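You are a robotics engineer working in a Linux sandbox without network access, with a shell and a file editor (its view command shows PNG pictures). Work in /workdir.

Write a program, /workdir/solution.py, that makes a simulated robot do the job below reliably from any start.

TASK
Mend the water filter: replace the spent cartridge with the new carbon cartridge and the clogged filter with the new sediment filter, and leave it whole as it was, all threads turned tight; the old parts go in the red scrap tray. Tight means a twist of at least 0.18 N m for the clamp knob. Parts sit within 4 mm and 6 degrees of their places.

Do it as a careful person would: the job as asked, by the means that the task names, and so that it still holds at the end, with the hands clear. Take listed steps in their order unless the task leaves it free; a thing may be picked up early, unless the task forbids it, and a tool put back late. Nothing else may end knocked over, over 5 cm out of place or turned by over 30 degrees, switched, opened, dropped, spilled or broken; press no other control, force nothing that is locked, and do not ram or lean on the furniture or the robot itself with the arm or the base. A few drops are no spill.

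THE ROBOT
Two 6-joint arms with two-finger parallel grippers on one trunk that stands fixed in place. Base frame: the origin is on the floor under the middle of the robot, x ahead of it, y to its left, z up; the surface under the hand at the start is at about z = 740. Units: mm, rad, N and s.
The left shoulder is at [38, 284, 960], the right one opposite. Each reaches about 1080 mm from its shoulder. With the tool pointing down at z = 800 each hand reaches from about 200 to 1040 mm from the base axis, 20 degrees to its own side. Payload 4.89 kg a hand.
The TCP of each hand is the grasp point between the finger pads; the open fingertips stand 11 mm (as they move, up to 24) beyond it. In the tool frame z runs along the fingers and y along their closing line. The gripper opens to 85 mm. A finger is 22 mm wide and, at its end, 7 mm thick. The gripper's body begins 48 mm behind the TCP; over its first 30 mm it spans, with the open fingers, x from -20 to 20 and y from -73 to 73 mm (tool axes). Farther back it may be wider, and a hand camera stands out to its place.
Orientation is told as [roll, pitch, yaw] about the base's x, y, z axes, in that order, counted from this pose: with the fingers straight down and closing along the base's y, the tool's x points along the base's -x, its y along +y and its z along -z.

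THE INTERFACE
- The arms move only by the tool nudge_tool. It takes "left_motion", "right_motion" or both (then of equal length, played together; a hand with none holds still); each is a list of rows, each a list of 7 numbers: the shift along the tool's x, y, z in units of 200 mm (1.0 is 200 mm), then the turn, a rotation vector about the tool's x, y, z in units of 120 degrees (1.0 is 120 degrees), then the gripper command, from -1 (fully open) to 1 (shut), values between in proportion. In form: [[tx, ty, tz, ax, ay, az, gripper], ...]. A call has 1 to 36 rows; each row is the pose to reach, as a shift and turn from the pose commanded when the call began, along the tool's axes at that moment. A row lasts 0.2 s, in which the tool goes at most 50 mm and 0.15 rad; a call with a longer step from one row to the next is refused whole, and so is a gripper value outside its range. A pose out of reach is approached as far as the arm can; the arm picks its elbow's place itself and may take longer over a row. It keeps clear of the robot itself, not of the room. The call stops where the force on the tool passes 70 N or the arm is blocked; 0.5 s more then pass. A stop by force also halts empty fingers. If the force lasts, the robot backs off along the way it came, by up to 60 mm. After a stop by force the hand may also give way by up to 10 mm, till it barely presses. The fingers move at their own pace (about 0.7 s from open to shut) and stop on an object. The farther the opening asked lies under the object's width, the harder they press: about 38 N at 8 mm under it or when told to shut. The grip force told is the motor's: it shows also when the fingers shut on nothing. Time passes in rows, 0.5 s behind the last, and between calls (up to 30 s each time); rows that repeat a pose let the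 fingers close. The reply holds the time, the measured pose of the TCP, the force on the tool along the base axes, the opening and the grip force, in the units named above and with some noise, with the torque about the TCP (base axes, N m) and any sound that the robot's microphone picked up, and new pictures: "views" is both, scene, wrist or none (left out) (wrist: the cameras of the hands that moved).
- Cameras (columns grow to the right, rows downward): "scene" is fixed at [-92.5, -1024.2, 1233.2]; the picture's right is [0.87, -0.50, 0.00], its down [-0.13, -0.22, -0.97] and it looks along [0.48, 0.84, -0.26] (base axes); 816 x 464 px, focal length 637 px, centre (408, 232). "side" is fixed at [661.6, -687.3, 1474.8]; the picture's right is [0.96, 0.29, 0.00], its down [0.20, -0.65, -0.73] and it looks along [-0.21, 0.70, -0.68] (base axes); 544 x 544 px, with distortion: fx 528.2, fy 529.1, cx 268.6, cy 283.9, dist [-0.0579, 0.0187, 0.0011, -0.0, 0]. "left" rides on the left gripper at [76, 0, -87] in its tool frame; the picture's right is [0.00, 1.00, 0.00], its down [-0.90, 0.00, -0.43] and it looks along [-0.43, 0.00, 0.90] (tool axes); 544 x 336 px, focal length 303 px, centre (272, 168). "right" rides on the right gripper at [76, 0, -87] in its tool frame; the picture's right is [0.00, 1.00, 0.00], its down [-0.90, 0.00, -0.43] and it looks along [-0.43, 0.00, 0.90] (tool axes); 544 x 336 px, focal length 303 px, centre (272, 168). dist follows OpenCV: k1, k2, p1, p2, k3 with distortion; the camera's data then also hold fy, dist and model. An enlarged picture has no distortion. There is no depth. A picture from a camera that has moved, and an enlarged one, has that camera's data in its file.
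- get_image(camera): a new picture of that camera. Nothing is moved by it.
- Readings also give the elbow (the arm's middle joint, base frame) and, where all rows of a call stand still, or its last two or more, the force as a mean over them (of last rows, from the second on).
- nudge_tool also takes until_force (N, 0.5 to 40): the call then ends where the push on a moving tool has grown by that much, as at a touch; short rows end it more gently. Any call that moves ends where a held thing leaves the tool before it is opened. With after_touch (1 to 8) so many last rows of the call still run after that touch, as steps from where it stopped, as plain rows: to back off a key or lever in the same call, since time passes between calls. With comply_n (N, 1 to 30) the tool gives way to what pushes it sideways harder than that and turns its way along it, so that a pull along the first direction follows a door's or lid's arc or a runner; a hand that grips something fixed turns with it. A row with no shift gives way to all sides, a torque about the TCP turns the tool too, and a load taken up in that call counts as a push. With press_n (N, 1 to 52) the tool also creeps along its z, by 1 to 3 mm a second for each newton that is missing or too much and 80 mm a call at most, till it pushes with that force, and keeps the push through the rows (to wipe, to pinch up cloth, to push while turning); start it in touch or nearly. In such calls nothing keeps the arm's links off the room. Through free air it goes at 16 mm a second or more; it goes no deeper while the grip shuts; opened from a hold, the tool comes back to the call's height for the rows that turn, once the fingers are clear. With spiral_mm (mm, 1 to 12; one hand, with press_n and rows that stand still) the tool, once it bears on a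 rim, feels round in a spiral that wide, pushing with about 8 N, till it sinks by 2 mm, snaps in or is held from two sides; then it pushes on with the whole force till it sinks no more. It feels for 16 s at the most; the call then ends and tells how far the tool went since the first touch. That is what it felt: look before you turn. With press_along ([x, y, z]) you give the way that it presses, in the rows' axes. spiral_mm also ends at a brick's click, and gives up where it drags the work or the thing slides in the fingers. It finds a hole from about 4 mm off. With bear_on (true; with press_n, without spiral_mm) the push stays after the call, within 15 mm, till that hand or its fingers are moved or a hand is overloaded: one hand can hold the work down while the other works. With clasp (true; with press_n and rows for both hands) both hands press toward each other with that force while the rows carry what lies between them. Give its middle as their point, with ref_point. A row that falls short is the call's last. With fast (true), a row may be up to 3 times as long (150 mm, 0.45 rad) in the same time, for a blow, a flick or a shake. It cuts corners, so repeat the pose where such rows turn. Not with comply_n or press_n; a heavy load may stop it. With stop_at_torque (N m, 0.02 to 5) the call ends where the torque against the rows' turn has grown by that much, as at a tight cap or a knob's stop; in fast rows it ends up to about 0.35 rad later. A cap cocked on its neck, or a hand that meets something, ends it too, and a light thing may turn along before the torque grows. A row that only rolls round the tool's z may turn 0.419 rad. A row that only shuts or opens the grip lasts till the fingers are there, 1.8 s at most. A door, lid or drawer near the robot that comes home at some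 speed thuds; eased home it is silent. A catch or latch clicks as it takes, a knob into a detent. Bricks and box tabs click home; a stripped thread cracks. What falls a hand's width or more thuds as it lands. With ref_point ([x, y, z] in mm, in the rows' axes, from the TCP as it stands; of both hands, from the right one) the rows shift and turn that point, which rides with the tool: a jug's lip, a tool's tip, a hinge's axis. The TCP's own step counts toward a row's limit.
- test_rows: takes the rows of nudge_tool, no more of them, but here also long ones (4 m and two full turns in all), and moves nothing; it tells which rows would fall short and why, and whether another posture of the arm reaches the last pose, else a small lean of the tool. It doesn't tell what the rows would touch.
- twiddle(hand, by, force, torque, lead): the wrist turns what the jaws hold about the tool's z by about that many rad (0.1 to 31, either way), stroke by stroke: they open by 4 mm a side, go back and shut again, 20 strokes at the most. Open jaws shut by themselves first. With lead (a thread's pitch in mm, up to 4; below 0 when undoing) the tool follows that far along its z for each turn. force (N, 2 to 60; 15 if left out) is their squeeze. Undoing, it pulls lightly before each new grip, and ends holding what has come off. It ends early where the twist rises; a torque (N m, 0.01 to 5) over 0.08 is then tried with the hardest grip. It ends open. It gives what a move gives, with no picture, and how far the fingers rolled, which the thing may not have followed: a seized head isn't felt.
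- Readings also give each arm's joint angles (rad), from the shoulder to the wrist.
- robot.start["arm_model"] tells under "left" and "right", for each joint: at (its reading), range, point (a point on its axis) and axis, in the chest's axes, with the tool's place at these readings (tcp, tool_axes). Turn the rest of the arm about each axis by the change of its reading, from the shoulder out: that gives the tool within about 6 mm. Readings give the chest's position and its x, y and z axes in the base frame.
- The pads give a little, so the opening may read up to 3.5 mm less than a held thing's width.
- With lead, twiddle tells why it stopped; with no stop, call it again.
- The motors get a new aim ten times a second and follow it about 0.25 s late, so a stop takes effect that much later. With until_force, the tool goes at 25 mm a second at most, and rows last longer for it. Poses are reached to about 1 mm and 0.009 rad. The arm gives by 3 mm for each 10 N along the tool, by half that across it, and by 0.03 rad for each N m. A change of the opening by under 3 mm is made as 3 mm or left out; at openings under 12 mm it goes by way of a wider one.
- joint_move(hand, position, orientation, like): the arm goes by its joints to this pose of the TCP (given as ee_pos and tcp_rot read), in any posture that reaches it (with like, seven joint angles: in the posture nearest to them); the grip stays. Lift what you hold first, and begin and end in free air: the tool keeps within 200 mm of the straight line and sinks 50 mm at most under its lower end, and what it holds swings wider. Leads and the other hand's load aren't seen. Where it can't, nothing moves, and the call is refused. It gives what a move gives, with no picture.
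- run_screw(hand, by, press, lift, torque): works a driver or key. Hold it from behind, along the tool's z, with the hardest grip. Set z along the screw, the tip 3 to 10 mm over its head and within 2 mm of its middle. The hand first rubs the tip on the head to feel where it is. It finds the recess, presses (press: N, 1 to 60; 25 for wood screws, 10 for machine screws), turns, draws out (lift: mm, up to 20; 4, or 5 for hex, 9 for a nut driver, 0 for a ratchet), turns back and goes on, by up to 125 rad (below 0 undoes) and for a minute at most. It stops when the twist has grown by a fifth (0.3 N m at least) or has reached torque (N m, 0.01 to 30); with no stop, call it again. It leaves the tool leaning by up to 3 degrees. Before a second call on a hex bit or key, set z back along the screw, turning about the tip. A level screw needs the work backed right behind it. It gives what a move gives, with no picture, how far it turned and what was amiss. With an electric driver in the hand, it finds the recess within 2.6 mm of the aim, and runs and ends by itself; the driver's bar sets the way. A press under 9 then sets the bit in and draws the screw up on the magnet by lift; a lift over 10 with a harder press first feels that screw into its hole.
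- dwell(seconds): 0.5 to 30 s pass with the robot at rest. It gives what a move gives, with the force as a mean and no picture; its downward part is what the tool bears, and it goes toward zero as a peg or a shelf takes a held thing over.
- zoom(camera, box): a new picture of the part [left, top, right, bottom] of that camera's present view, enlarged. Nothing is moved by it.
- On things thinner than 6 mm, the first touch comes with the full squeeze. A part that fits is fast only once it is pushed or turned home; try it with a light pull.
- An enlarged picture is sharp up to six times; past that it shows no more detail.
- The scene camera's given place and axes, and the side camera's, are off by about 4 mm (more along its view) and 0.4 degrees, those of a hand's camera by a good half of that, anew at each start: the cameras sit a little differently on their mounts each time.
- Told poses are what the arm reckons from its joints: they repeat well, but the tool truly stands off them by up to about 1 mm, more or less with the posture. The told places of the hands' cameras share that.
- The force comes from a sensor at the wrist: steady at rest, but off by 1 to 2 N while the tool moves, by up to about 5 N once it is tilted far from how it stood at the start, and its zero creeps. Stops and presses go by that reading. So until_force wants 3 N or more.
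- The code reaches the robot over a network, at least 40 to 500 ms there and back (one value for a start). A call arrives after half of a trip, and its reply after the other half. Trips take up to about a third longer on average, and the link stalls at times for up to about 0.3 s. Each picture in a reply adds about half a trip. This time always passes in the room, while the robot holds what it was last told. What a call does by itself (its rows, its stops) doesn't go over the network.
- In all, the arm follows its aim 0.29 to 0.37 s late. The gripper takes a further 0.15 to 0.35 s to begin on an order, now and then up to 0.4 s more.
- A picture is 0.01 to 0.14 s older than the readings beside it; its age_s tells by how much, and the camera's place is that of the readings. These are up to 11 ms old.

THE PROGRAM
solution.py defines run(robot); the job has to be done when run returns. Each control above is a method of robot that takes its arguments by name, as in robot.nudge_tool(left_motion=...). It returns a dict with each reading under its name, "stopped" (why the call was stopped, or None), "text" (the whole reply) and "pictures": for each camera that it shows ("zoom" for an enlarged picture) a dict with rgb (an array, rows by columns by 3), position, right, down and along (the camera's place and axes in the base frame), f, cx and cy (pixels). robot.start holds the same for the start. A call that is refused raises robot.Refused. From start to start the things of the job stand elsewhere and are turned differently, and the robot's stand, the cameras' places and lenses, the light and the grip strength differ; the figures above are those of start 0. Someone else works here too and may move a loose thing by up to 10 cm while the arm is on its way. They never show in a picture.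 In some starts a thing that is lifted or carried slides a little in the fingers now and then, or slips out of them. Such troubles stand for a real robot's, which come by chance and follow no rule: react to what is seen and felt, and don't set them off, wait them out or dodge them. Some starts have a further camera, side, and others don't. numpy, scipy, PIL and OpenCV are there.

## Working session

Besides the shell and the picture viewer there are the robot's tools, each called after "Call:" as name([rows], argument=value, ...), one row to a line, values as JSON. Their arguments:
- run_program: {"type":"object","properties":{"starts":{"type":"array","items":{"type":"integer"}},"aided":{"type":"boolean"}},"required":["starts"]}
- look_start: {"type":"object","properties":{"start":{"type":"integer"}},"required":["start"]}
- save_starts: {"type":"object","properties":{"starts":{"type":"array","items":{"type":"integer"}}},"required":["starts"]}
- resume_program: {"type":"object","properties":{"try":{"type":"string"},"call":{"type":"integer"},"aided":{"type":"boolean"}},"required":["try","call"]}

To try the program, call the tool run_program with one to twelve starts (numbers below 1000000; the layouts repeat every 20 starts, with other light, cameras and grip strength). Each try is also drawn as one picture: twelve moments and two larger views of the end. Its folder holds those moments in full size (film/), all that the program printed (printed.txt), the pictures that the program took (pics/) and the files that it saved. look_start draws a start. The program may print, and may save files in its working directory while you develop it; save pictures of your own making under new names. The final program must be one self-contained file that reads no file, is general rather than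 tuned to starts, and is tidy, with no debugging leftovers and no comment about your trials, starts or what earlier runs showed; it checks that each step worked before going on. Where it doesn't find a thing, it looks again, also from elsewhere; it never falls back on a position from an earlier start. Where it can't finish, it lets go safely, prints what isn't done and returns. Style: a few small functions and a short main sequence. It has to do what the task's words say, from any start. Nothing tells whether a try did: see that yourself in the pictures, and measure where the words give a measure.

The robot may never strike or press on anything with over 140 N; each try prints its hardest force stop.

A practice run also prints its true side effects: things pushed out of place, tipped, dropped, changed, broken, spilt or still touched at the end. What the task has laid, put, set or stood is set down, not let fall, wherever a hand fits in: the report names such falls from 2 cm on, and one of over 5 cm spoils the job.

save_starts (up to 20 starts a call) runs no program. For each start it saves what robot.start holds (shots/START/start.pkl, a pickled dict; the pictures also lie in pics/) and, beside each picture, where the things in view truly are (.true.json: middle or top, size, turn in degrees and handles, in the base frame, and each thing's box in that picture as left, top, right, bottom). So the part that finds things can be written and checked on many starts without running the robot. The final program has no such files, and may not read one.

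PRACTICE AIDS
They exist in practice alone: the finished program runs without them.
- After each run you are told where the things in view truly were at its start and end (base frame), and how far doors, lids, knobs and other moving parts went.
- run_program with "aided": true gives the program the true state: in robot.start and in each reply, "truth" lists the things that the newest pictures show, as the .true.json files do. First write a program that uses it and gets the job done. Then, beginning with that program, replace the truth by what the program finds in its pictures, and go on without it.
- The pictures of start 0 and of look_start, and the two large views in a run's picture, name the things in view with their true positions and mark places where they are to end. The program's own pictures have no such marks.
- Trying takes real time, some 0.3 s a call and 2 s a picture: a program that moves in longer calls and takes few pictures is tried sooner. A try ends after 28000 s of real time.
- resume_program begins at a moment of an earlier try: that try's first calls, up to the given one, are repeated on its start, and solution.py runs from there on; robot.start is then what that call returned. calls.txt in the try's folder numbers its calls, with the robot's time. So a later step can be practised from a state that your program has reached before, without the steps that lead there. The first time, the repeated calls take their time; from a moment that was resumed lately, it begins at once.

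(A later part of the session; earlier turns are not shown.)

```bash
cd /workdir && cat dev/mk.sh && sh dev/mk.sh && wc -l solution.py && cat solution.py | sed -n 1,330p
```

```text
cd /workdir
if [ "$1" = dev ]; then cat dev/main.py dev/tail.py $2 > solution.py; else cp dev/main.py solution.py; fi
python3 -c "import ast;ast.parse(open('solution.py').read())"
888 solution.py
"""Mends the water filter.

The left hand takes off the knob and the housing and parks them on the grey tray, the right hand
puts the old parts in the red tray, and the left hand builds the filter up again. Things are found
by laying their outlines over the hand cameras' pictures. Units: mm, degrees, N.
"""
from contextlib import suppress

import cv2
import numpy as np
from scipy.spatial.transform import Rotation

UP = np.array([0., 0., 1.])
STRAIGHT = np.eye(3)
DOWNWARD = np.diag([-1., 1., -1.])
TABLE, TABLE_FRONT, TABLE_BACK = 740, 250, 820  # its height, and from where to where in x it is searched
BASE_TOP = TABLE + 30
ROD_TIP = TABLE + 174
CLEAR_HEIGHT = ROD_TIP + 36
BENCH = np.array([300., 200., TABLE])  # free table, where fallen parts are turned
BENCH_HEADING = 45
SIDE_LIMIT = 550  # the window sill begins beyond this y
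LEAST_ROOM = -20  # the balls that stand for the hand are larger than it is
THREAD_PITCH = 1.25
TIGHT = .26  # N m, with a margin over the 0.18 asked
SEEN = .25  # the least score of an outline that counts as seen

# Tints weigh log red, green and blue: a thing has its tint where each row beats the surroundings by 1.
BLUE, PALE_BLUE = [(-2, 0, 2), (0, -3, 3)], [(-4, 0, 4)]
RED, GREY = [(4, -4, 0)], [(11, -25, 11), (-5, 0, 0)]
ORANGE, WHITE, DARK = [(0, 4, -4)], [(4, 0, 0), (0, 0, 4)], [(-3, 0, 0)]


class Trouble(Exception):
    """A step did not work."""


class Slip(Trouble):
    """A part fell out of the hand."""


# ---------------------------------------------------------------- geometry

def unit(v):
    return v / (np.linalg.norm(v, axis=-1, keepdims=True) + 1e-12)


def apart(a, b):
    """Distance as seen from above."""
    return np.linalg.norm((a - b)[..., :2], axis=-1)


def at_height(point, z):
    return np.array([point[0], point[1], z])


def turn(degrees):
    return Rotation.from_rotvec(np.radians(degrees)).as_matrix()


def turns(step, span=360, first=0):
    return [turn(UP * yaw) for yaw in range(first, first + span, step)]


def pitched(degrees):
    return turn([0, -degrees, 0])


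def heading(axes):
    return np.degrees(np.arctan2(-axes[0, 1], axes[1, 1]))


def circle(radius, sides=24):
    angles = np.arange(sides) * 2 * np.pi / sides
    return (radius * np.array([np.cos(angles), np.sin(angles), 0 * angles])).T


def rectangle(x, y):
    return np.array([[x, y, 0], [-x, y, 0], [-x, -y, 0], [x, -y, 0]], float)


def grid(x, y, step):
    return np.mgrid[-x:x + .1:step, -y:y + .1:step, 0:1].reshape(3, -1).T


def prism(corners, low, high, waist=1, spacing=7, blunt=False):
    """Points on a prism's edges, with each edge's direction and the normals of the two faces at it.

    A blunt rim shows only against the background, a sharp one also between its faces.
    """
    side = np.roll(corners, -1, 0) - corners
    along, up = unit(side), np.tile(UP, (len(side), 1))
    out = np.cross(along, UP)
    shares = np.linspace(.1, .9, 9) if len(side) == 4 else [0, .5]
    levels = np.arange(low + spacing * .57, high - spacing * .43, spacing)
    rims = [(corners + s * side + z * UP, along, out, way * up + blunt * out / 100)
            for s in shares for z, way in ((low, -1), (high, 1))]
    walls = [(corners * waist + z * UP, up, out, np.roll(out, 1, 0)) for z in levels]
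    return np.hstack(rims + walls)


class Thing:
    """A thing's looks and, once it has been seen, its pose. The place is the middle of its top."""

    def __init__(self, name, tint, radius, height, shape, yaws, extra=()):
        self.name, self.tint, self.radius, self.height, self.shape, self.yaws = name, tint, radius, height, shape, yaws
        self.body = np.vstack([shape[0], *extra])
        self.place, self.axes = None, STRAIGHT

    def points(self):
        return self.body @ self.axes.T + self.place

    def bottom(self):
        return self.points()[:, 2].min()

    def covers(self, points):
        local, edges = ((points - self.place) @ self.axes)[..., :2], self.shape[0, :, :2]
        return ((local > edges.min(0)) & (local < edges.max(0))).all(-1)

    def poses(self):
        """The ways in which it may rest: how high its place then is, and the turns."""
        return [(self.height, self.yaws)]

    def edges(self, axes):
        return self.shape

    def likeness(self, axes, a, b, c, d):
        """How much four colours in a row look like its edge, with the edge between b and c."""
        return contrast(b, c) - (contrast(a, b) + contrast(c, d)) / 2

    def tint_step(self, a, b, c, d):
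        return abs(np.log(a * b / (c * d)) @ self.tint[0])


class Tray(Thing):
    def likeness(self, axes, *colours):
        return self.tint_step(*colours) / 20 - .08


class Part(Thing):
    """A tube that sits on the rod with its top at seat, and is gripped depth under that top, at a tilt."""
    lying_turns = [yaw @ pitched(-90) for yaw in turns(6, 180, BENCH_HEADING - 90)]

    def __init__(self, name, tint, width, height, seat, depth, tilt=0):
        tube = prism(circle(width / 2 + .1), -height, 0, .97)
        super().__init__(name, tint, width / 2, height, tube, [STRAIGHT])
        self.width, self.seat, self.depth, self.tilt, self.fallen_shape = width, seat, depth, tilt, tube

    def upright(self):
        return self.axes[2, 2] > .5

    def lying(self):
        return abs(self.axes[2, 2]) < .5

    def poses(self):
        return [(self.height, self.yaws), (self.radius, self.lying_turns)]

    def edges(self, axes):
        return self.shape if axes[2, 2] > .5 else self.fallen_shape

    def grip_points(self, pitch):
        """Near its upper end or, if it is to be carried lying, in the middle or near either end."""
        depths = [self.depth if self.upright() or self.lying() else self.height - self.depth]
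        if self.lying() and not pitch:
            depths = [self.height / 2, self.depth, self.height - self.depth]
        return self.place - np.outer(depths, self.axes[:, 2])

    def reversed_in(self, view):
        """Whether the picture shows its ends the other way round."""
        return False

    def reverse(self):
        self.place, self.axes = self.place - self.axes[:, 2] * self.height, self.axes @ pitched(180)


class Housing(Part):
    """A clear tube with a blue lid. Unless the lid is on top, its outline shows by the tint alone."""
    lid = prism(circle(29.05), -6, 0)

    def __init__(self):
        super().__init__('housing', PALE_BLUE, 58, 128, BASE_TOP + 128, 20)
        self.shape = np.hstack([self.lid, prism(circle(4.6, 8), 0, 0)])
        self.fallen_shape = prism(circle(29.3, 12), -128, 0, spacing=4, blunt=True)

    def poses(self):
        return super().poses() + [(0, [pitched(180)])]

    def likeness(self, axes, *colours):
        return super().likeness(axes, *colours) if axes[2, 2] > .5 else self.tint_step(*colours) / 8 - .05

    def reversed_in(self, view):
        def blueness(points):
            rgb = sample(view.rgb, view.project(points))
            return rgb[..., 2] / rgb[..., 0]

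        if self.lying():
            ends = np.add.outer([0, self.height], np.arange(-10, 10))[..., None] * self.axes[:, 2]
            return blueness(self.place + UP * self.radius - ends).max(1).argmax() == 1
        top = at_height(self.place, self.bottom() + self.height)
        return (np.median(blueness(top + circle(.85 * self.radius))) > 1.7) != self.upright()


class Knob(Part):
    """A six-lobed head with a plain top, on a neck with a threaded hole."""
    lying_turns = [yaw @ pitched(-90) for yaw in turns(6)]

    def __init__(self):
        super().__init__('clamp knob', DARK, 31, 23, BASE_TOP + 151, 8)
        lobes = circle(17 - .85 * np.cos(np.arange(36) * np.pi / 3), 36)
        self.shape, self.yaws = prism(lobes, -15.2, -2.2, blunt=True), turns(6, 60)
        head = prism(circle(17, 12), -15.2, -2.2, spacing=3, blunt=True)
        neck = prism(circle(11, 12), -23, -15, spacing=3, blunt=True)
        self.fallen_shape = np.hstack([head, neck[:, neck[0, :, 2] < -15]])

    def reversed_in(self, view):
        top = view.project(self.place + grid(7, 7, 2))
        rgb = sample(view.rgb, top)
        return self.upright() and sample(view.free, top).min() > .99 and contrast(rgb, rgb.mean(0)).max() > .3


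# ---------------------------------------------------------------- seeing

def contrast(a, b):
    return np.linalg.norm(a - b, axis=-1) / ((a + b).mean(-1) / 2 + 10)


class View:
    """A hand camera's picture, corrected for the camera's mount, with what hides the scene masked."""

    def __init__(self, picture, mount, hidden):
        self.f, self.centre = picture['f'], np.array([picture['cx'], picture['cy']]) - .5
        self.eye, self.axes = np.array(picture['position']), np.array([picture[k] for k in ('right', 'down', 'along')])
        self.eye, self.axes = self.mounted(mount)
        self.rgb = cv2.GaussianBlur(picture['rgb'].astype(np.float32) + 4, (0, 0), .8)
        self.free = np.pad(np.ones(np.array(self.rgb.shape[:2]) - 6, np.float32), 3)
        for points in hidden:
            cv2.fillConvexPoly(self.free, cv2.convexHull(self.project(points).astype(np.int32)), 0)

    def mounted(self, mount):
        return self.eye + mount[:3] @ self.axes, turn(mount[3:]) @ self.axes

    def project(self, points, mount=np.zeros(6)):
        eye, axes = self.mounted(mount)
        rays = (points - eye) @ axes.T
        return self.centre + self.f * rays[..., :2] / np.maximum(rays[..., 2:], 1)

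    def outline(self, shape, places, axes):
        """The edge points that show at each place: whose they are, the points, pixels, normals and px per mm."""
        points, along, one, other = shape @ axes.T
        front = [(self.eye - places) @ n.T > (points * n).sum(1) for n in (one, other)]
        owner, i = np.nonzero((front[0] != front[1]) | (front[0] & ((one * other).sum(1) < .001)))
        points = points[i] + places[owner]
        pixels = self.project(points)
        normals = unit(self.project(points + along[i]) - pixels)[:, ::-1] * [1, -1]
        return owner, shape[0, i], pixels, normals, self.f / np.maximum((points - self.eye) @ self.axes[2:].T, 1)


def sample(image, pixels):
    flat = np.vstack([pixels.reshape(-1, 2), [0, 0]]).astype(np.float32)[None]
    pieces = np.array_split(flat, flat.shape[1] // 30000 + 1, 1)
    values = [cv2.remap(image, p, None, cv2.INTER_LINEAR, borderMode=cv2.BORDER_REPLICATE)[0] for p in pieces]
    return np.concatenate(values)[:-1].reshape(pixels.shape[:-1] + image.shape[2:])


def agreement(view, thing, places, axes, blur=1):
    """For each place, how much stronger the picture's edges are on the outline than beside it, up to 1."""
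    owner, _, pixels, normals, scale = view.outline(thing.edges(axes), places, axes)
    step = normals * np.maximum(scale * max(thing.radius / 25, blur), 2)
    edge = thing.likeness(axes, *(sample(view.rgb, pixels + k * step) for k in (-3, -1, 1, 3)))
    seen = sample(view.free, pixels - 3 * step) * sample(view.free, pixels + 3 * step)
    found, free, whole = (np.bincount(owner, w, len(places)) for w in (seen * edge / (abs(edge) + .1), seen, None))
    return found / np.maximum(free, .6 * whole + 1)


def nearest_edges(view, pixels, step):
    """How many steps (-10 to 10) from each pixel the best edge lies, and how sure that is."""
    spots = pixels[:, None] + np.arange(-12, 13)[:, None] * step[:, None]
    line = sample(view.rgb, spots)
    slope = contrast(line[:, 2:], line[:, :-2]) * (sample(view.free, spots).min(1, keepdims=True) > .99)
    k = (slope[:, 1:-1] * np.exp(-(np.arange(-10, 11) / 12) ** 2)).argmax(1)
    a, b, c = (slope[np.arange(len(k)), k + i] for i in range(3))
    peak = (b >= a) & (b > c)
    sure = peak * np.minimum(np.maximum(b, contrast(line[:, 0], line[:, -1])) / .2, 1)
    return k - 10 + peak * (a - c) / (a - 2 * b + c - 1e-9) / 2, sure


def fit(views, shape, place, axes, slack, reaches=(3, 2, 1.5, 1.5)):
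    """Draws the outline onto the edges. slack: the play in its shift, its turn and the camera's mount."""
    slack, change = np.pad(slack, (0, 12 - len(slack))), np.zeros(12)

    def posed(q):
        return place + (q * slack)[:3], turn((q * slack)[3:6]) @ axes, (q * slack)[6:]

    def drawn(view, points, q):
        shifted, turned, mount = posed(q)
        return view.project(points @ turned.T + shifted, mount)

    def gaps(view, reach):
        shifted, turned, _ = posed(change)
        _, points, _, normals, scale = view.outline(shape, shifted[None], turned)
        pixels = drawn(view, points, change)
        steps, sure = nearest_edges(view, pixels, normals * scale * reach / 12)
        slopes = [((drawn(view, points, change + d / 100) - pixels) * normals / scale).sum(1) * 100 for d in np.eye(12)]
        return [steps * reach / 12, sure, *slopes]

    for reach in reaches:
        table, step = np.hstack([gaps(view, reach) for view in views]), np.zeros(12)
        gap, sure, slopes = table[0], table[1], table[2:]
        for width in (1, .5, .3, .2, .2):
            weighted = slopes * 4 * sure / (1 + ((gap - step @ slopes) / (reach * width)) ** 2) ** 2
            step = np.linalg.solve(weighted @ slopes.T + np.eye(12), weighted @ gap - change)
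        change = change + step
    return posed(change)


def best_fit(views, thing, places, yaws, weigh, slack=(5, 5, 0, 0, 0, 5)):
    """Fits from the likeliest few places and turns; gives the best as (score, place, axes)."""
    def score(spots, axes, blur):
        return np.mean([agreement(view, thing, spots, axes, blur) for view in views], 0) * weigh(spots, axes)

    scores, fits = np.array([score(places, axes, 2) for axes in yaws]), []
    for _ in range(min(len(places), 6)):
        i, j = np.unravel_index(scores.argmax(), scores.shape)
        place, axes, _ = fit(views, thing.edges(yaws[i]), places[j], yaws[i], slack)
        fits.append((score(place[None], axes, 1)[0], place, axes))
        scores[:, np.linalg.norm(places - places[j], axis=1) < 3.5] = -1
    return max(fits, key=lambda guess: guess[0])


def near(expected):
```

```bash
cd /workdir && sed -n 330,620p solution.py
```

```text
def near(expected):
    return lambda places, axes: 1 / (1 + (apart(places, expected) / 10) ** 2)


def may_have(rgb, tint):
    """Where the colour itself allows the tint: a strong colour is not dark, and orange is reddish."""
    if tint is DARK:
        return rgb.max(2) < 1.7 * rgb.min(2)
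    return (rgb[..., 0] > 1.15 * rgb[..., 1]) | (tint is not ORANGE)


def search(views, thing, places, yaws):
    """The best fit among the places that have the thing's tint."""
    view = views[0]
    tint = np.log(view.rgb) @ np.float32(thing.tint).T
    usable = view.free * may_have(view.rgb, thing.tint)

    def tinted(spots, axes):
        inner = view.project(spots[:, None] + (circle(.8 * thing.radius, 12) - 3 * UP) @ axes.T)
        outer = view.project(spots[:, None] + circle(1.8 * thing.radius, 12))
        lead = sample(tint, inner) - np.median(sample(tint, outer), 1, keepdims=True)
        return (np.clip(lead, 0, 1).min(2) * sample(usable, inner)).sum(1) / np.maximum(sample(view.free, inner).sum(1), 6)

    places = places[np.argsort(-np.max([tinted(places, axes) for axes in yaws[::10]], 0))[:1200]]
    return best_fit(views, thing, places, yaws, lambda spots, axes: np.minimum(2 * tinted(spots, axes), 1))


# ---------------------------------------------------------------- the arms

def finger_corners(width):
    """Corners of the two fingers in the tool's frame."""
    tip = 25 - 13 * (width / 85) ** 2.5
    profile = (0, 0), (9, 0), (20, 25), (55, 50), (0, 60)
    finger = np.array([(x, width / 2 + y, tip - z) for x in (-12, 12) for y, z in profile])
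    return finger, finger * [1, -1, 1]


def hand_balls(width):
    """Balls (x, y, z, radius) in the tool's frame that cover the fingers, the hand and its camera."""
    y = width / 2
    finger = np.array([(0, y + 4, 12, 12), (0, y + 5, -6, 12), (0, y + 16, -25, 19), (0, y / 2 + 32, -50, 23),
                       (0, 32, -70, 22)])
    body = [(0, 0, -68, 20), *((0, 0, z, 43) for z in (-110, -145, -195, -242, -270))]
    fittings = [(82, 0, -98, 28), (55, 0, -105, 18), (-48, 0, -103, 31)]
    return np.vstack([finger, finger * [1, -1, 1, 1], body, fittings])


def wrist_balls(side, place, axes):
    """Balls that cover the wrist's joints and the forearm's end, and how much reach the arm has to spare."""
    shoulder = np.array([60, 420 * side, 960])
    last = place - 242 * axes[:, 2]
    bearing = np.arctan2(*(last - shoulder)[1::-1]) + side * np.arcsin(min(134 / apart(last, shoulder), 1))
    out = side * np.array([-np.sin(bearing), np.cos(bearing), 0])
    link = side * unit(np.cross(axes[:, 2], out))
    first = last - 100 * link + 127 * out
    centres = [last - k * link for k in (50, 100, 136)] + [first + k * out for k in (-67, 0, 30)]
    return np.c_[centres, np.full(6, 45)], min(805 - np.linalg.norm(first - shoulder), apart(last, shoulder) - 215)


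def clearance(balls, obstacles):
    """The smallest gap around the balls when they come straight down to their places."""
    gaps = obstacles - balls[:, None, :3]
    gaps[..., 2] = np.minimum(gaps[..., 2], 0)
    return (np.linalg.norm(gaps, axis=2) - balls[:, 3:]).min()


class Arm:
    def __init__(self, robot, name, side):
        self.robot, self.name, self.side = robot, name, side
        self.mount, self.opening, self.pitch, self.held, self.hold = np.zeros(6), 85, 0, None, None
        self.read(robot.start)

    def read(self, reply):
        """Takes in the readings, carries the held part along and tells why the call stopped."""
        self.place = np.array(reply[self.name + '_ee_pos'], float)
        self.axes = Rotation.from_euler('xyz', reply[self.name + '_tcp_rot']).as_matrix() @ DOWNWARD
        self.width, self.twist = reply[self.name + '_width'], reply[self.name + '_moment'][2]
        part, stopped = self.held, reply.get('stopped') or ''
        if part and ('left the tool' in stopped or self.width < part.width - 4):
            self.held = None
            raise Slip(f'the {part.name} slipped out of the fingers')
        if part:
            part.place, part.axes = self.place + self.axes @ self.hold[0], self.axes @ self.hold[1]
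        return stopped

    def carry(self, part):
        """Notes how the part lies in the hand; the jaws have centred it between them."""
        self.held, self.hold = part, ((part.place - self.place) @ self.axes * [1, 0, 1], self.axes.T @ part.axes)

    def nudge(self, shift=np.zeros(3), spin=np.zeros(3), rows=1, **options):
        grip = 1 - 2 * self.opening / 85
        motion = [[*(shift * k / 200).tolist(), *(spin * k / 120).tolist(), grip] for k in np.arange(1, rows + 1) / rows]
        return self.read(self.robot.nudge_tool(**{self.name + '_motion': motion}, views='none', **options))

    def set_opening(self, opening):
        self.opening = min(float(opening), 85)
        self.nudge()

    def twiddle(self, **options):
        return self.read(self.robot.twiddle(hand=self.name, force=30, **options))

    def move(self, place, axes, **options):
        shift = (place - self.place) @ self.axes
        spin = np.degrees(Rotation.from_matrix(self.axes.T @ axes).as_rotvec())
        return self.nudge(shift, spin, int(max(np.linalg.norm(shift) / 40, np.linalg.norm(spin) / 8)) + 1, **options)

    def go(self, place, axes, within=3):
        """Moves through free air and checks the arrival."""
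        for _ in range(4):
            if np.linalg.norm(place - self.place) < within and abs(axes - self.axes).max() < within / 150:
                return
            if self.move(place, axes):
                break
        if np.linalg.norm(place - self.place) > 3:
            raise Trouble(f'the {self.name} arm did not get to its place')

    def feel(self, place, axes, force=5):
        """Moves slowly and straight up or down until something is touched; tells the way that is left."""
        for z in np.linspace(self.place[2], place[2], int(abs(place[2] - self.place[2]) / 45) + 2)[1:]:
            if self.move(at_height(place, z), axes, until_force=force):
                break
        return abs(self.place[2] - place[2])

    def clear_height(self):
        """The height at which the hand passes over everything, even with a load that has slid to the fingertips."""
        return CLEAR_HEIGHT + 25 + (np.linalg.norm(self.held.points() - self.place, axis=1).max() if self.held else 15)

    def rise(self):
        height = self.clear_height() - 10
        if self.place[2] < height - 10 and self.move(at_height(self.place, height), self.axes):
            raise Trouble(f'the {self.name} arm is blocked')

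    def travel(self, place, axes):
        """Goes up, across above everything, and down to the place."""
        if apart(place, self.place) > 12 or abs(axes - self.axes).max() > .15:
            self.rise()
            self.go(at_height(place, max(place[2], self.clear_height())), axes)
        self.go(place, axes)

    def picture(self, hidden=()):
        return View(self.robot.get_image(camera=self.name)['pictures'][self.name], self.mount, hidden)

    def look(self, ignore=()):
        """A picture in which the fingers, the load and the things to ignore are masked."""
        fingers = [corners @ self.axes.T + self.place for corners in finger_corners(self.width)]
        return self.picture(fingers + [thing.points() for thing in (self.held, *ignore) if thing])

    def look_down_on(self, point, height, ignore=()):
        """Takes a picture from above the point, or from as near to there as the arm may go."""
        place = at_height(point, max(height, self.clear_height())) + [(point[2] - height) / 7, 0, 0]
        self.rise()
        self.move(np.clip(place, [260, -350, 0], [800, 350, 1200]), DOWNWARD)
        return self.look(ignore)

    def park(self):
        self.travel(np.array([380, 350 * self.side, 1150]), DOWNWARD)

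    def balls(self, place, axes, opening):
        hand = hand_balls(opening)
        hand[:, :3] = hand[:, :3] @ axes.T + place
        return np.vstack([hand, wrist_balls(self.side, place, axes)[0]])

    def room(self, place, axes, opening, obstacles):
        """How much the arm has to spare at this pose, around the hand and in its reach."""
        balls = self.balls(place, axes, opening)
        if (balls[:, 1] + balls[:, 3]).max() > SIDE_LIMIT:
            return -np.inf
        return min(clearance(balls, obstacles), wrist_balls(self.side, at_height(place, CLEAR_HEIGHT + 70), axes)[1])

    def choose(self, poses, opening, obstacles, least=LEAST_ROOM):
        """The pose with the most room, among those that head away from the robot."""
        def merit(pose):
            way = heading(pose[1])
            return abs(way) < 96, min(self.room(*pose, opening, obstacles), 22) - .1 * abs(way + 15 * self.side)
        best = max(poses, key=merit)
        if self.room(*best, opening, obstacles) < least:
            raise Trouble(f'there is no room for the {self.name} hand')
        return best


# ---------------------------------------------------------------- the job

class Job:
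    def __init__(self, robot):
        self.left, self.right = Arm(robot, 'left', 1), Arm(robot, 'right', -1)
        collar = prism(circle(35.8, 16), -11.3, -.2, blunt=True)
        base = prism(rectangle(74.85, 54.85) + [21.7, 0, 0], -13.6, -13.6)
        spout = grid(32, 6, 4) + [101, 34, 115]
        rod = circle(4, 4) + UP * (ROD_TIP - TABLE - 42)
        self.filter = Thing('water filter', BLUE, 41, 42, np.hstack([collar, base]), turns(6), [spout, rod])
        self.grey = Tray('grey tray', GREY, 100, 14, prism(rectangle(95, 130), -6, -6), turns(4, 180))
        self.red = Tray('red tray', RED, 75, 30, prism(rectangle(84, 74), -28, 0), turns(4, 180))
        self.spent = Part('spent cartridge', DARK, 46, 75, BASE_TOP + 75, 24, tilt=40)
        self.carbon = Part('carbon cartridge', BLUE, 46, 75, BASE_TOP + 75, 24, tilt=40)
        self.clogged = Part('clogged filter', ORANGE, 46, 42, BASE_TOP + 117, 12)
        self.sediment = Part('sediment filter', WHITE, 46, 42, BASE_TOP + 117, 12)
        self.housing, self.knob = Housing(), Knob()
        self.parts = [self.knob, self.housing, self.clogged, self.spent, self.carbon, self.sediment]

    def seat(self, part):
        return at_height(self.filter.place, part.seat)

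    def on_rod(self, part):
        return part.place is not None and apart(part.place, self.filter.place) < 6

    def others(self, part):
        return [other for other in self.parts if other is not part and other.place is not None]

    def obstacles(self, part, place):
        """Points on all the other things; for a place on the rod, without what is right under it."""
        points = np.vstack([thing.points() for thing in (self.filter, self.grey, self.red, *self.others(part))])
        return points[apart(points, place) > 40] if apart(place, self.filter.place) < 6 else points

    def ground(self, points):
        """The points brought down to the table, a tray's floor or the filter's base."""
        raised = 4 * self.grey.covers(points) + 4 * self.red.covers(points) + 30 * self.filter.covers(points)
        return points * [1, 1, 0] + np.multiply.outer(TABLE + raised, UP)

    # Finding things

    def confirm(self, views, thing):
        """Measures the thing where it is thought to be; tells whether it is there."""
        yaws = [yaw @ thing.axes for yaw in (thing.yaws if thing is self.knob else [STRAIGHT])]
        score, place, axes = best_fit(views, thing, thing.place + grid(6, 6, 1.5), yaws, near(thing.place))
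        if score > SEEN:
            thing.place, thing.axes = place, axes
        return score > SEEN

    def best_pose(self, views, thing, area):
        """The best fit of the thing in the area: resting in any of its poses or, if it is a part, on the rod."""
        area = area[(area[:, 0] > TABLE_FRONT) & (area[:, 0] < TABLE_BACK)]
        area = self.ground(area) if thing in self.parts else area * [1, 1, 0] + TABLE * UP
        guesses = [search(views, thing, area + UP * height, yaws) for height, yaws in thing.poses()]
        if thing in self.parts:
            heights = self.seat(thing) + np.outer([0, 8, 16], UP)
            guesses = [guess for guess in guesses if apart(guess[1], self.filter.place) > 40]
            guesses.append(best_fit(views, thing, heights, thing.yaws, near(self.filter.place)))
        return max(guesses, key=lambda guess: guess[0])

    def find(self, arm, thing):
        """Looks where the thing was last, then over the table; gives the nearer views that had to agree."""
        lookouts = [np.array([x, y * arm.side, TABLE]) for x in (560, 340, 700) for y in (180, 0, 360)]
        area = grid(300, 360, 4)
        if thing.place is not None:
            lookouts, area = sorted([thing.place, *lookouts], key=lambda p: apart(p, thing.place)), grid(180, 180, 4)
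        ignore = [part for part in self.others(thing) if thing in self.parts and not self.on_rod(part)]
        ignore += [self.red] * (thing is self.housing)
        for lookout in lookouts:
            view = arm.look_down_on(lookout, TABLE + 380, ignore)
            score, place, _ = self.best_pose([view], thing, lookout + area)
            if score > SEEN:
                views = self.look_at(arm, thing, place, ignore)
                score, again, axes = self.best_pose(views, thing, place + grid(30, 30, 2))
                if score > 1.3 * SEEN and apart(again, place) < 30:
                    thing.place, thing.axes = again, axes
                    if thing in self.parts and any(map(thing.reversed_in, views)):
                        thing.reverse()
                    return views
        raise Trouble(f'the {thing.name} was not found')

    def look_at(self, arm, thing, place, ignore):
        """Near views past the hand's load: one of a tray, two of anything else."""
        sides = (-130, 50) if thing in self.parts else (120, -120) if thing is self.filter else (-120 * bool(arm.held),)
        height = TABLE + (290 if thing in self.parts else 330)
        return [arm.look_down_on(place + [0, y * arm.side, 0], height, ignore) for y in sides]

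    def check(self, arm, thing):
        """Measures a tray or the filter again; the parts on the rod go along with the filter."""
        stack = [part for part in self.parts if self.on_rod(part) and part is not arm.held]
        if not self.confirm(self.look_at(arm, thing, thing.place, stack), thing):
            self.find(arm, thing)
        for part in stack:
            part.place = at_height(self.filter.place, part.place[2])

    def calibrate(self, arm):
        """Finds how the camera sits on the hand from views of the housing's lid from all around."""
        offsets = (0, 0, 110), (30, 60, 150), (0, 0, 100), (20, -60, 150), (0, 0, 110)
        for _ in range(3):
            arm.mount = np.zeros(6)
            views = self.find(arm, self.filter)
            lid = self.seat(self.housing)
            for yaw, offset in zip(range(-90, 91, 45), offsets):
                axes = turn(UP * yaw * arm.side) @ DOWNWARD
                arm.move(lid - axes @ offset, axes)
                views.append(arm.look())
            slack = [5, 5, 0, 0, 0, 0, 2, 2, 2, .3, .3, .3]
            lid, _, arm.mount = fit(views, Housing.lid, lid, STRAIGHT, slack, (8, 6, 4, 2.5, 1.5, 1.5))
            self.filter.place = at_height(lid, self.filter.place[2])
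            for part in (self.knob, self.housing, self.clogged, self.spent):
                part.place = self.seat(part)
            if self.confirm([arm.look()], self.housing):
```

```bash
cd /workdir && sed -n 620,890p solution.py
```

```text
            if self.confirm([arm.look()], self.housing):
                return
        raise Trouble(f'the {arm.name} camera could not be calibrated')

    # Handling parts

    def grasp_pose(self, arm, part, least=LEAST_ROOM):
        """The best pose in which the hand, at its pitch, has the part between the fingers and clears the ground."""
        points, lean = part.grip_points(arm.pitch), np.radians(arm.pitch)
        back = max(part.bottom() + 3 + 24 * np.cos(lean) + 11 * abs(np.sin(lean)) - points[0, 2], 0) / np.cos(lean)
        step = 180 if part.lying() else 60 if part is self.knob else 6
        ways = [turn(UP * heading(part.axes)) @ yaw @ pitched(arm.pitch) @ DOWNWARD for yaw in turns(step)]
        poses = [(point - axes[:, 2] * back, axes) for point in points for axes in ways]
        return arm.choose(poses, part.width + 22, self.obstacles(part, points[0]), least)

    def take(self, arm, part):
        """Measures the part from just above it and once more between the fingers, then grips it."""
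        place, axes = self.grasp_pose(arm, part)
        arm.opening = min(part.width + 22, 85)
        arm.travel(place + 80 * UP, axes)
        if not self.confirm([arm.look()], part) and part.upright():
            raise Trouble(f'the {part.name} is not where it was')
        place, axes = self.grasp_pose(arm, part)
        arm.travel(place + 80 * UP, axes)
        if arm.feel(place, axes) > (12 if part.lying() else 3):
            raise Trouble(f'something is in the way of the fingers at the {part.name}')
        if not part.lying():
            arm.go(place, axes, .5)
        if part.upright() and not self.on_rod(part):
            score, seen, _ = best_fit([arm.look()], part, part.place + grid(2, 2, 2), [part.axes], near(part.place))
            if score < .4 * SEEN:
                raise Trouble(f'the {part.name} is not between the fingers')
            part.place = seen if score > SEEN else part.place
        arm.set_opening(part.width - 12)
        if not -4 < arm.width - part.width < 6:
            raise Trouble(f'the grip on the {part.name} failed')

    def unscrew(self, arm):
        for _ in range(5):
            if 'come off' in arm.twiddle(by=-31, lead=-THREAD_PITCH):
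                self.knob.place = at_height(self.knob.place, ROD_TIP + 15)
                self.knob.axes = arm.axes @ DOWNWARD
                return
        raise Trouble('the clamp knob did not come off')

    def lift(self, arm, part, pitch):
        """Takes the part and draws it off the rod, or up from the ground."""
        arm.pitch = pitch
        self.take(arm, part)
        on_rod = self.on_rod(part)
        if on_rod and part is self.knob:
            self.unscrew(arm)
        arm.carry(part)
        if arm.feel(arm.place + UP * (ROD_TIP + 15 - part.bottom() if on_rod else 30), arm.axes, 12) > 5:
            raise Trouble(f'the {part.name} is stuck')

    def measure_slide(self, arm, part):
        """Sees how far the part has slid down in the fingers."""
        most = np.clip(part.points()[:, 2].max() - arm.place[2] + 22, 0, 45)
        places = part.place + np.outer(np.arange(-most, 8), UP)
        score, place, _ = best_fit([arm.picture()], part, places, [part.axes], near(part.place), (1, 1, 3))
        if score > .6 * SEEN:
            part.place = at_height(part.place, place[2])
        arm.carry(part)

    def put_pose(self, arm, part, spot, yaws):
        """The best pose in which the hand, at its pitch, lets the held part rest on that spot."""
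        poses, held = [], (part.points() - arm.place) @ arm.axes
        for yaw in yaws:
            axes = yaw @ pitched(arm.pitch) @ DOWNWARD
            low, high = (held @ axes.T).min(0), (held @ axes.T).max(0)
            poses.append((spot - at_height((low + high) / 2, low[2]), axes))
        return arm.choose(poses, part.width + 14, self.obstacles(part, spot))

    def release(self, arm):
        """Slackens the grip first, so that the part settles between the fingers, then opens and rises."""
        arm.held = None
        for gap in (2, 12):
            arm.set_opening(max(arm.opening, arm.width + gap))
        arm.feel(arm.place + 45 * UP, arm.axes)
        arm.move(arm.place + 35 * UP, arm.axes)

    def lower(self, arm, part, place, axes, floor):
        """Lowers the part till it touches; tells whether it has come down to that floor."""
        highest = floor + (4 if part is self.knob else 7)
        arm.feel(place - 6 * UP, axes)
        if part.bottom() > highest:
            self.measure_slide(arm, part)
        if part.bottom() > highest:
            return False
        part.place = part.place + UP * (floor - part.bottom())
        return True

    def set_down(self, arm, part, spot, yaws):
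        place, axes = self.put_pose(arm, part, spot, yaws)
        arm.travel(place + 95 * UP, axes)
        self.measure_slide(arm, part)
        return self.lower(arm, part, place, axes, spot[2])

    def set_on_tray(self, arm, part, tray):
        """Sets the part on the spot that is farthest from everything else; if that is blocked, on the next."""
        spots = self.ground((grid(45, 75, 15) if tray is self.grey else grid(36, 0, 72)) @ tray.axes.T + tray.place)
        others = np.vstack([thing.points() for thing in (self.filter, *self.others(part))])
        gaps = apart(spots[:, None], others).min(1)
        for _ in range(2):
            spot = spots[gaps.argmax()]
            if self.set_down(arm, part, spot, turns(6)):
                return
            gaps = np.minimum(gaps, 25 + apart(spots, spot) / 3)

    def slip_on(self, arm, part):
        """Lowers the part over the rod; where it catches, it tries again a little to each side."""
        foot = self.seat(part) + UP * (8 * (part is self.knob) - part.height)
        place, axes = self.put_pose(arm, part, foot, turns(6))
        arm.travel(place + UP * (CLEAR_HEIGHT + 10 - foot[2]), axes)
        self.measure_slide(arm, part)
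        for offset in (0, *circle(1.2, 6), *circle(2.4, 10), *circle(3.6, 12)):
            arm.go(at_height(place + offset, arm.place[2] + 4), axes, .4)
            if self.lower(arm, part, place + offset, axes, foot[2]):
                return
        raise Trouble(f'the {part.name} does not go on the rod')

    def tighten(self, arm):
        """Takes the knob by its full height, turns it down and proves the twist with a short turn."""
        knob, arm.held = self.knob, None
        arm.set_opening(knob.width + 10)
        arm.feel(at_height(self.filter.place, knob.place[2] + 4), arm.axes)
        for _ in range(4):
            if 'torque asked' in arm.twiddle(by=18, lead=THREAD_PITCH, torque=TIGHT):
                break
        idle = arm.twist
        arm.set_opening(knob.width - 12)
        for _ in range(6):
            if arm.twist - idle < TIGHT:
                arm.nudge(spin=UP)
        if arm.twist - idle < .85 * TIGHT:
            raise Trouble('the clamp knob is not tight')
        knob.place, knob.axes = self.seat(knob), arm.axes @ DOWNWARD

    def placed(self, part, goal):
        if goal is self.filter:
            return np.linalg.norm(part.place - self.seat(part)) < 3.5
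        return goal.covers(part.points().mean(0)) and part.bottom() < TABLE + 20

    def put(self, arm, part, goal):
        """Sees where the goal is now, and leaves the held part there."""
        self.check(arm, goal)
        if goal is not self.filter:
            self.set_on_tray(arm, part, goal)
        else:
            self.slip_on(arm, part)
            if part is self.knob:
                self.tighten(arm)
        self.release(arm)

    def make_room(self, arm, part):
        """Moves the parts that stand in the hand's way to a fallen one to freer spots of the grey tray."""
        for other in self.others(part):
            arm.pitch = 0
            balls = arm.balls(*self.grasp_pose(arm, part, -np.inf), part.width + 22)
            if other.upright() and self.grey.covers(other.place) and clearance(balls, other.points()) < -6:
                self.bring(arm, other, self.grey)

    def turn_over(self, arm, part):
        """One move to right a fallen part: to the bench with its top pointing away, or up by a quarter turn."""
        ahead = turn(UP * BENCH_HEADING)
        ready = apart(part.place, BENCH) < 90 and part.axes[:, 2] @ (ahead[:, 0] - UP) > .9
        self.lift(arm, part, -50 if ready else 0)
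        arm.pitch = 40 if ready else 0
        if ready and part.lying():
            return self.put(arm, part, self.grey)
        backward = part.axes[:, 2] @ arm.axes[:, 0] > .9
        arm.travel(at_height(BENCH, arm.clear_height()), DOWNWARD)
        self.set_down(arm, part, BENCH, [turn(UP * 180 * backward) @ ahead])
        self.release(arm)

    def back_off(self, arm):
        """After trouble: sets what the hand still holds on a tray, or lets go of it where it is stuck."""
        if arm.held and arm.feel(at_height(arm.place, arm.clear_height()), arm.axes, 12) < 40:
            return self.put(arm, arm.held, self.grey if arm is self.left else self.red)
        self.release(arm)

    def recover(self, arm, part, goal):
        """Finds the part again and, unless it is scrap, stands it up."""
        self.back_off(arm)
        self.check(arm, self.filter)
        self.find(arm, part)
        for _ in range(5):
            if part.upright() or goal is self.red:
                return
            self.make_room(arm, part)
            self.turn_over(arm, part)
            self.find(arm, part)
        raise Trouble(f'the {part.name} could not be stood up')

    def bring(self, arm, part, goal):
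        """Brings the part to a tray or onto the rod and sees that it is there, starting over after trouble.

        A part that has only fallen into its place is taken up again and set down.
        """
        trouble = None
        for _ in range(6):
            try:
                if trouble:
                    self.recover(arm, part, goal)
                    if part is not self.knob and not isinstance(trouble, Slip) and self.placed(part, goal):
                        return
                self.lift(arm, part, part.tilt * part.upright())
                self.put(arm, part, goal)
                if self.confirm([arm.look()], part) and self.placed(part, goal):
                    return
                raise Trouble(f'the {part.name} is not in its place')
            except Trouble as error:
                trouble = error
        raise trouble

    # The steps of the job

    def survey(self):
        self.left.park()
        self.calibrate(self.right)
        self.find(self.right, self.red)
        self.right.park()
        self.calibrate(self.left)
        for thing in (self.grey, self.carbon, self.sediment):
            self.find(self.left, thing)

    def open_filter(self):
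        for part in (self.knob, self.housing):
            self.bring(self.left, part, self.grey)
        self.left.park()

    def scrap_old_parts(self):
        for part in (self.clogged, self.spent):
            self.bring(self.right, part, self.red)
        self.right.park()

    def fit_new_parts(self):
        for part in (self.carbon, self.sediment):
            self.bring(self.left, part, self.filter)

    def close_filter(self):
        for part in (self.housing, self.knob):
            self.bring(self.left, part, self.filter)
        self.left.park()

    def give_up(self):
        """Sets down whatever is held and takes the hands away."""
        for arm in (self.left, self.right):
            with suppress(Trouble):
                self.back_off(arm)
            with suppress(Trouble):
                if arm.held:
                    arm.feel(at_height(arm.place, TABLE), arm.axes)
                    self.release(arm)
                arm.park()


def run(robot):
    job = Job(robot)
    steps = [job.survey, job.open_filter, job.scrap_old_parts, job.fit_new_parts, job.close_filter]
    try:
        while steps:
            steps[0]()
            steps.pop(0)
        print('The filter is mended.')
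    except (Trouble, robot.Refused) as trouble:
        job.give_up()
        print(f'Not done, because {trouble}:', ', '.join(step.__name__.replace('_', ' ') for step in steps))
```

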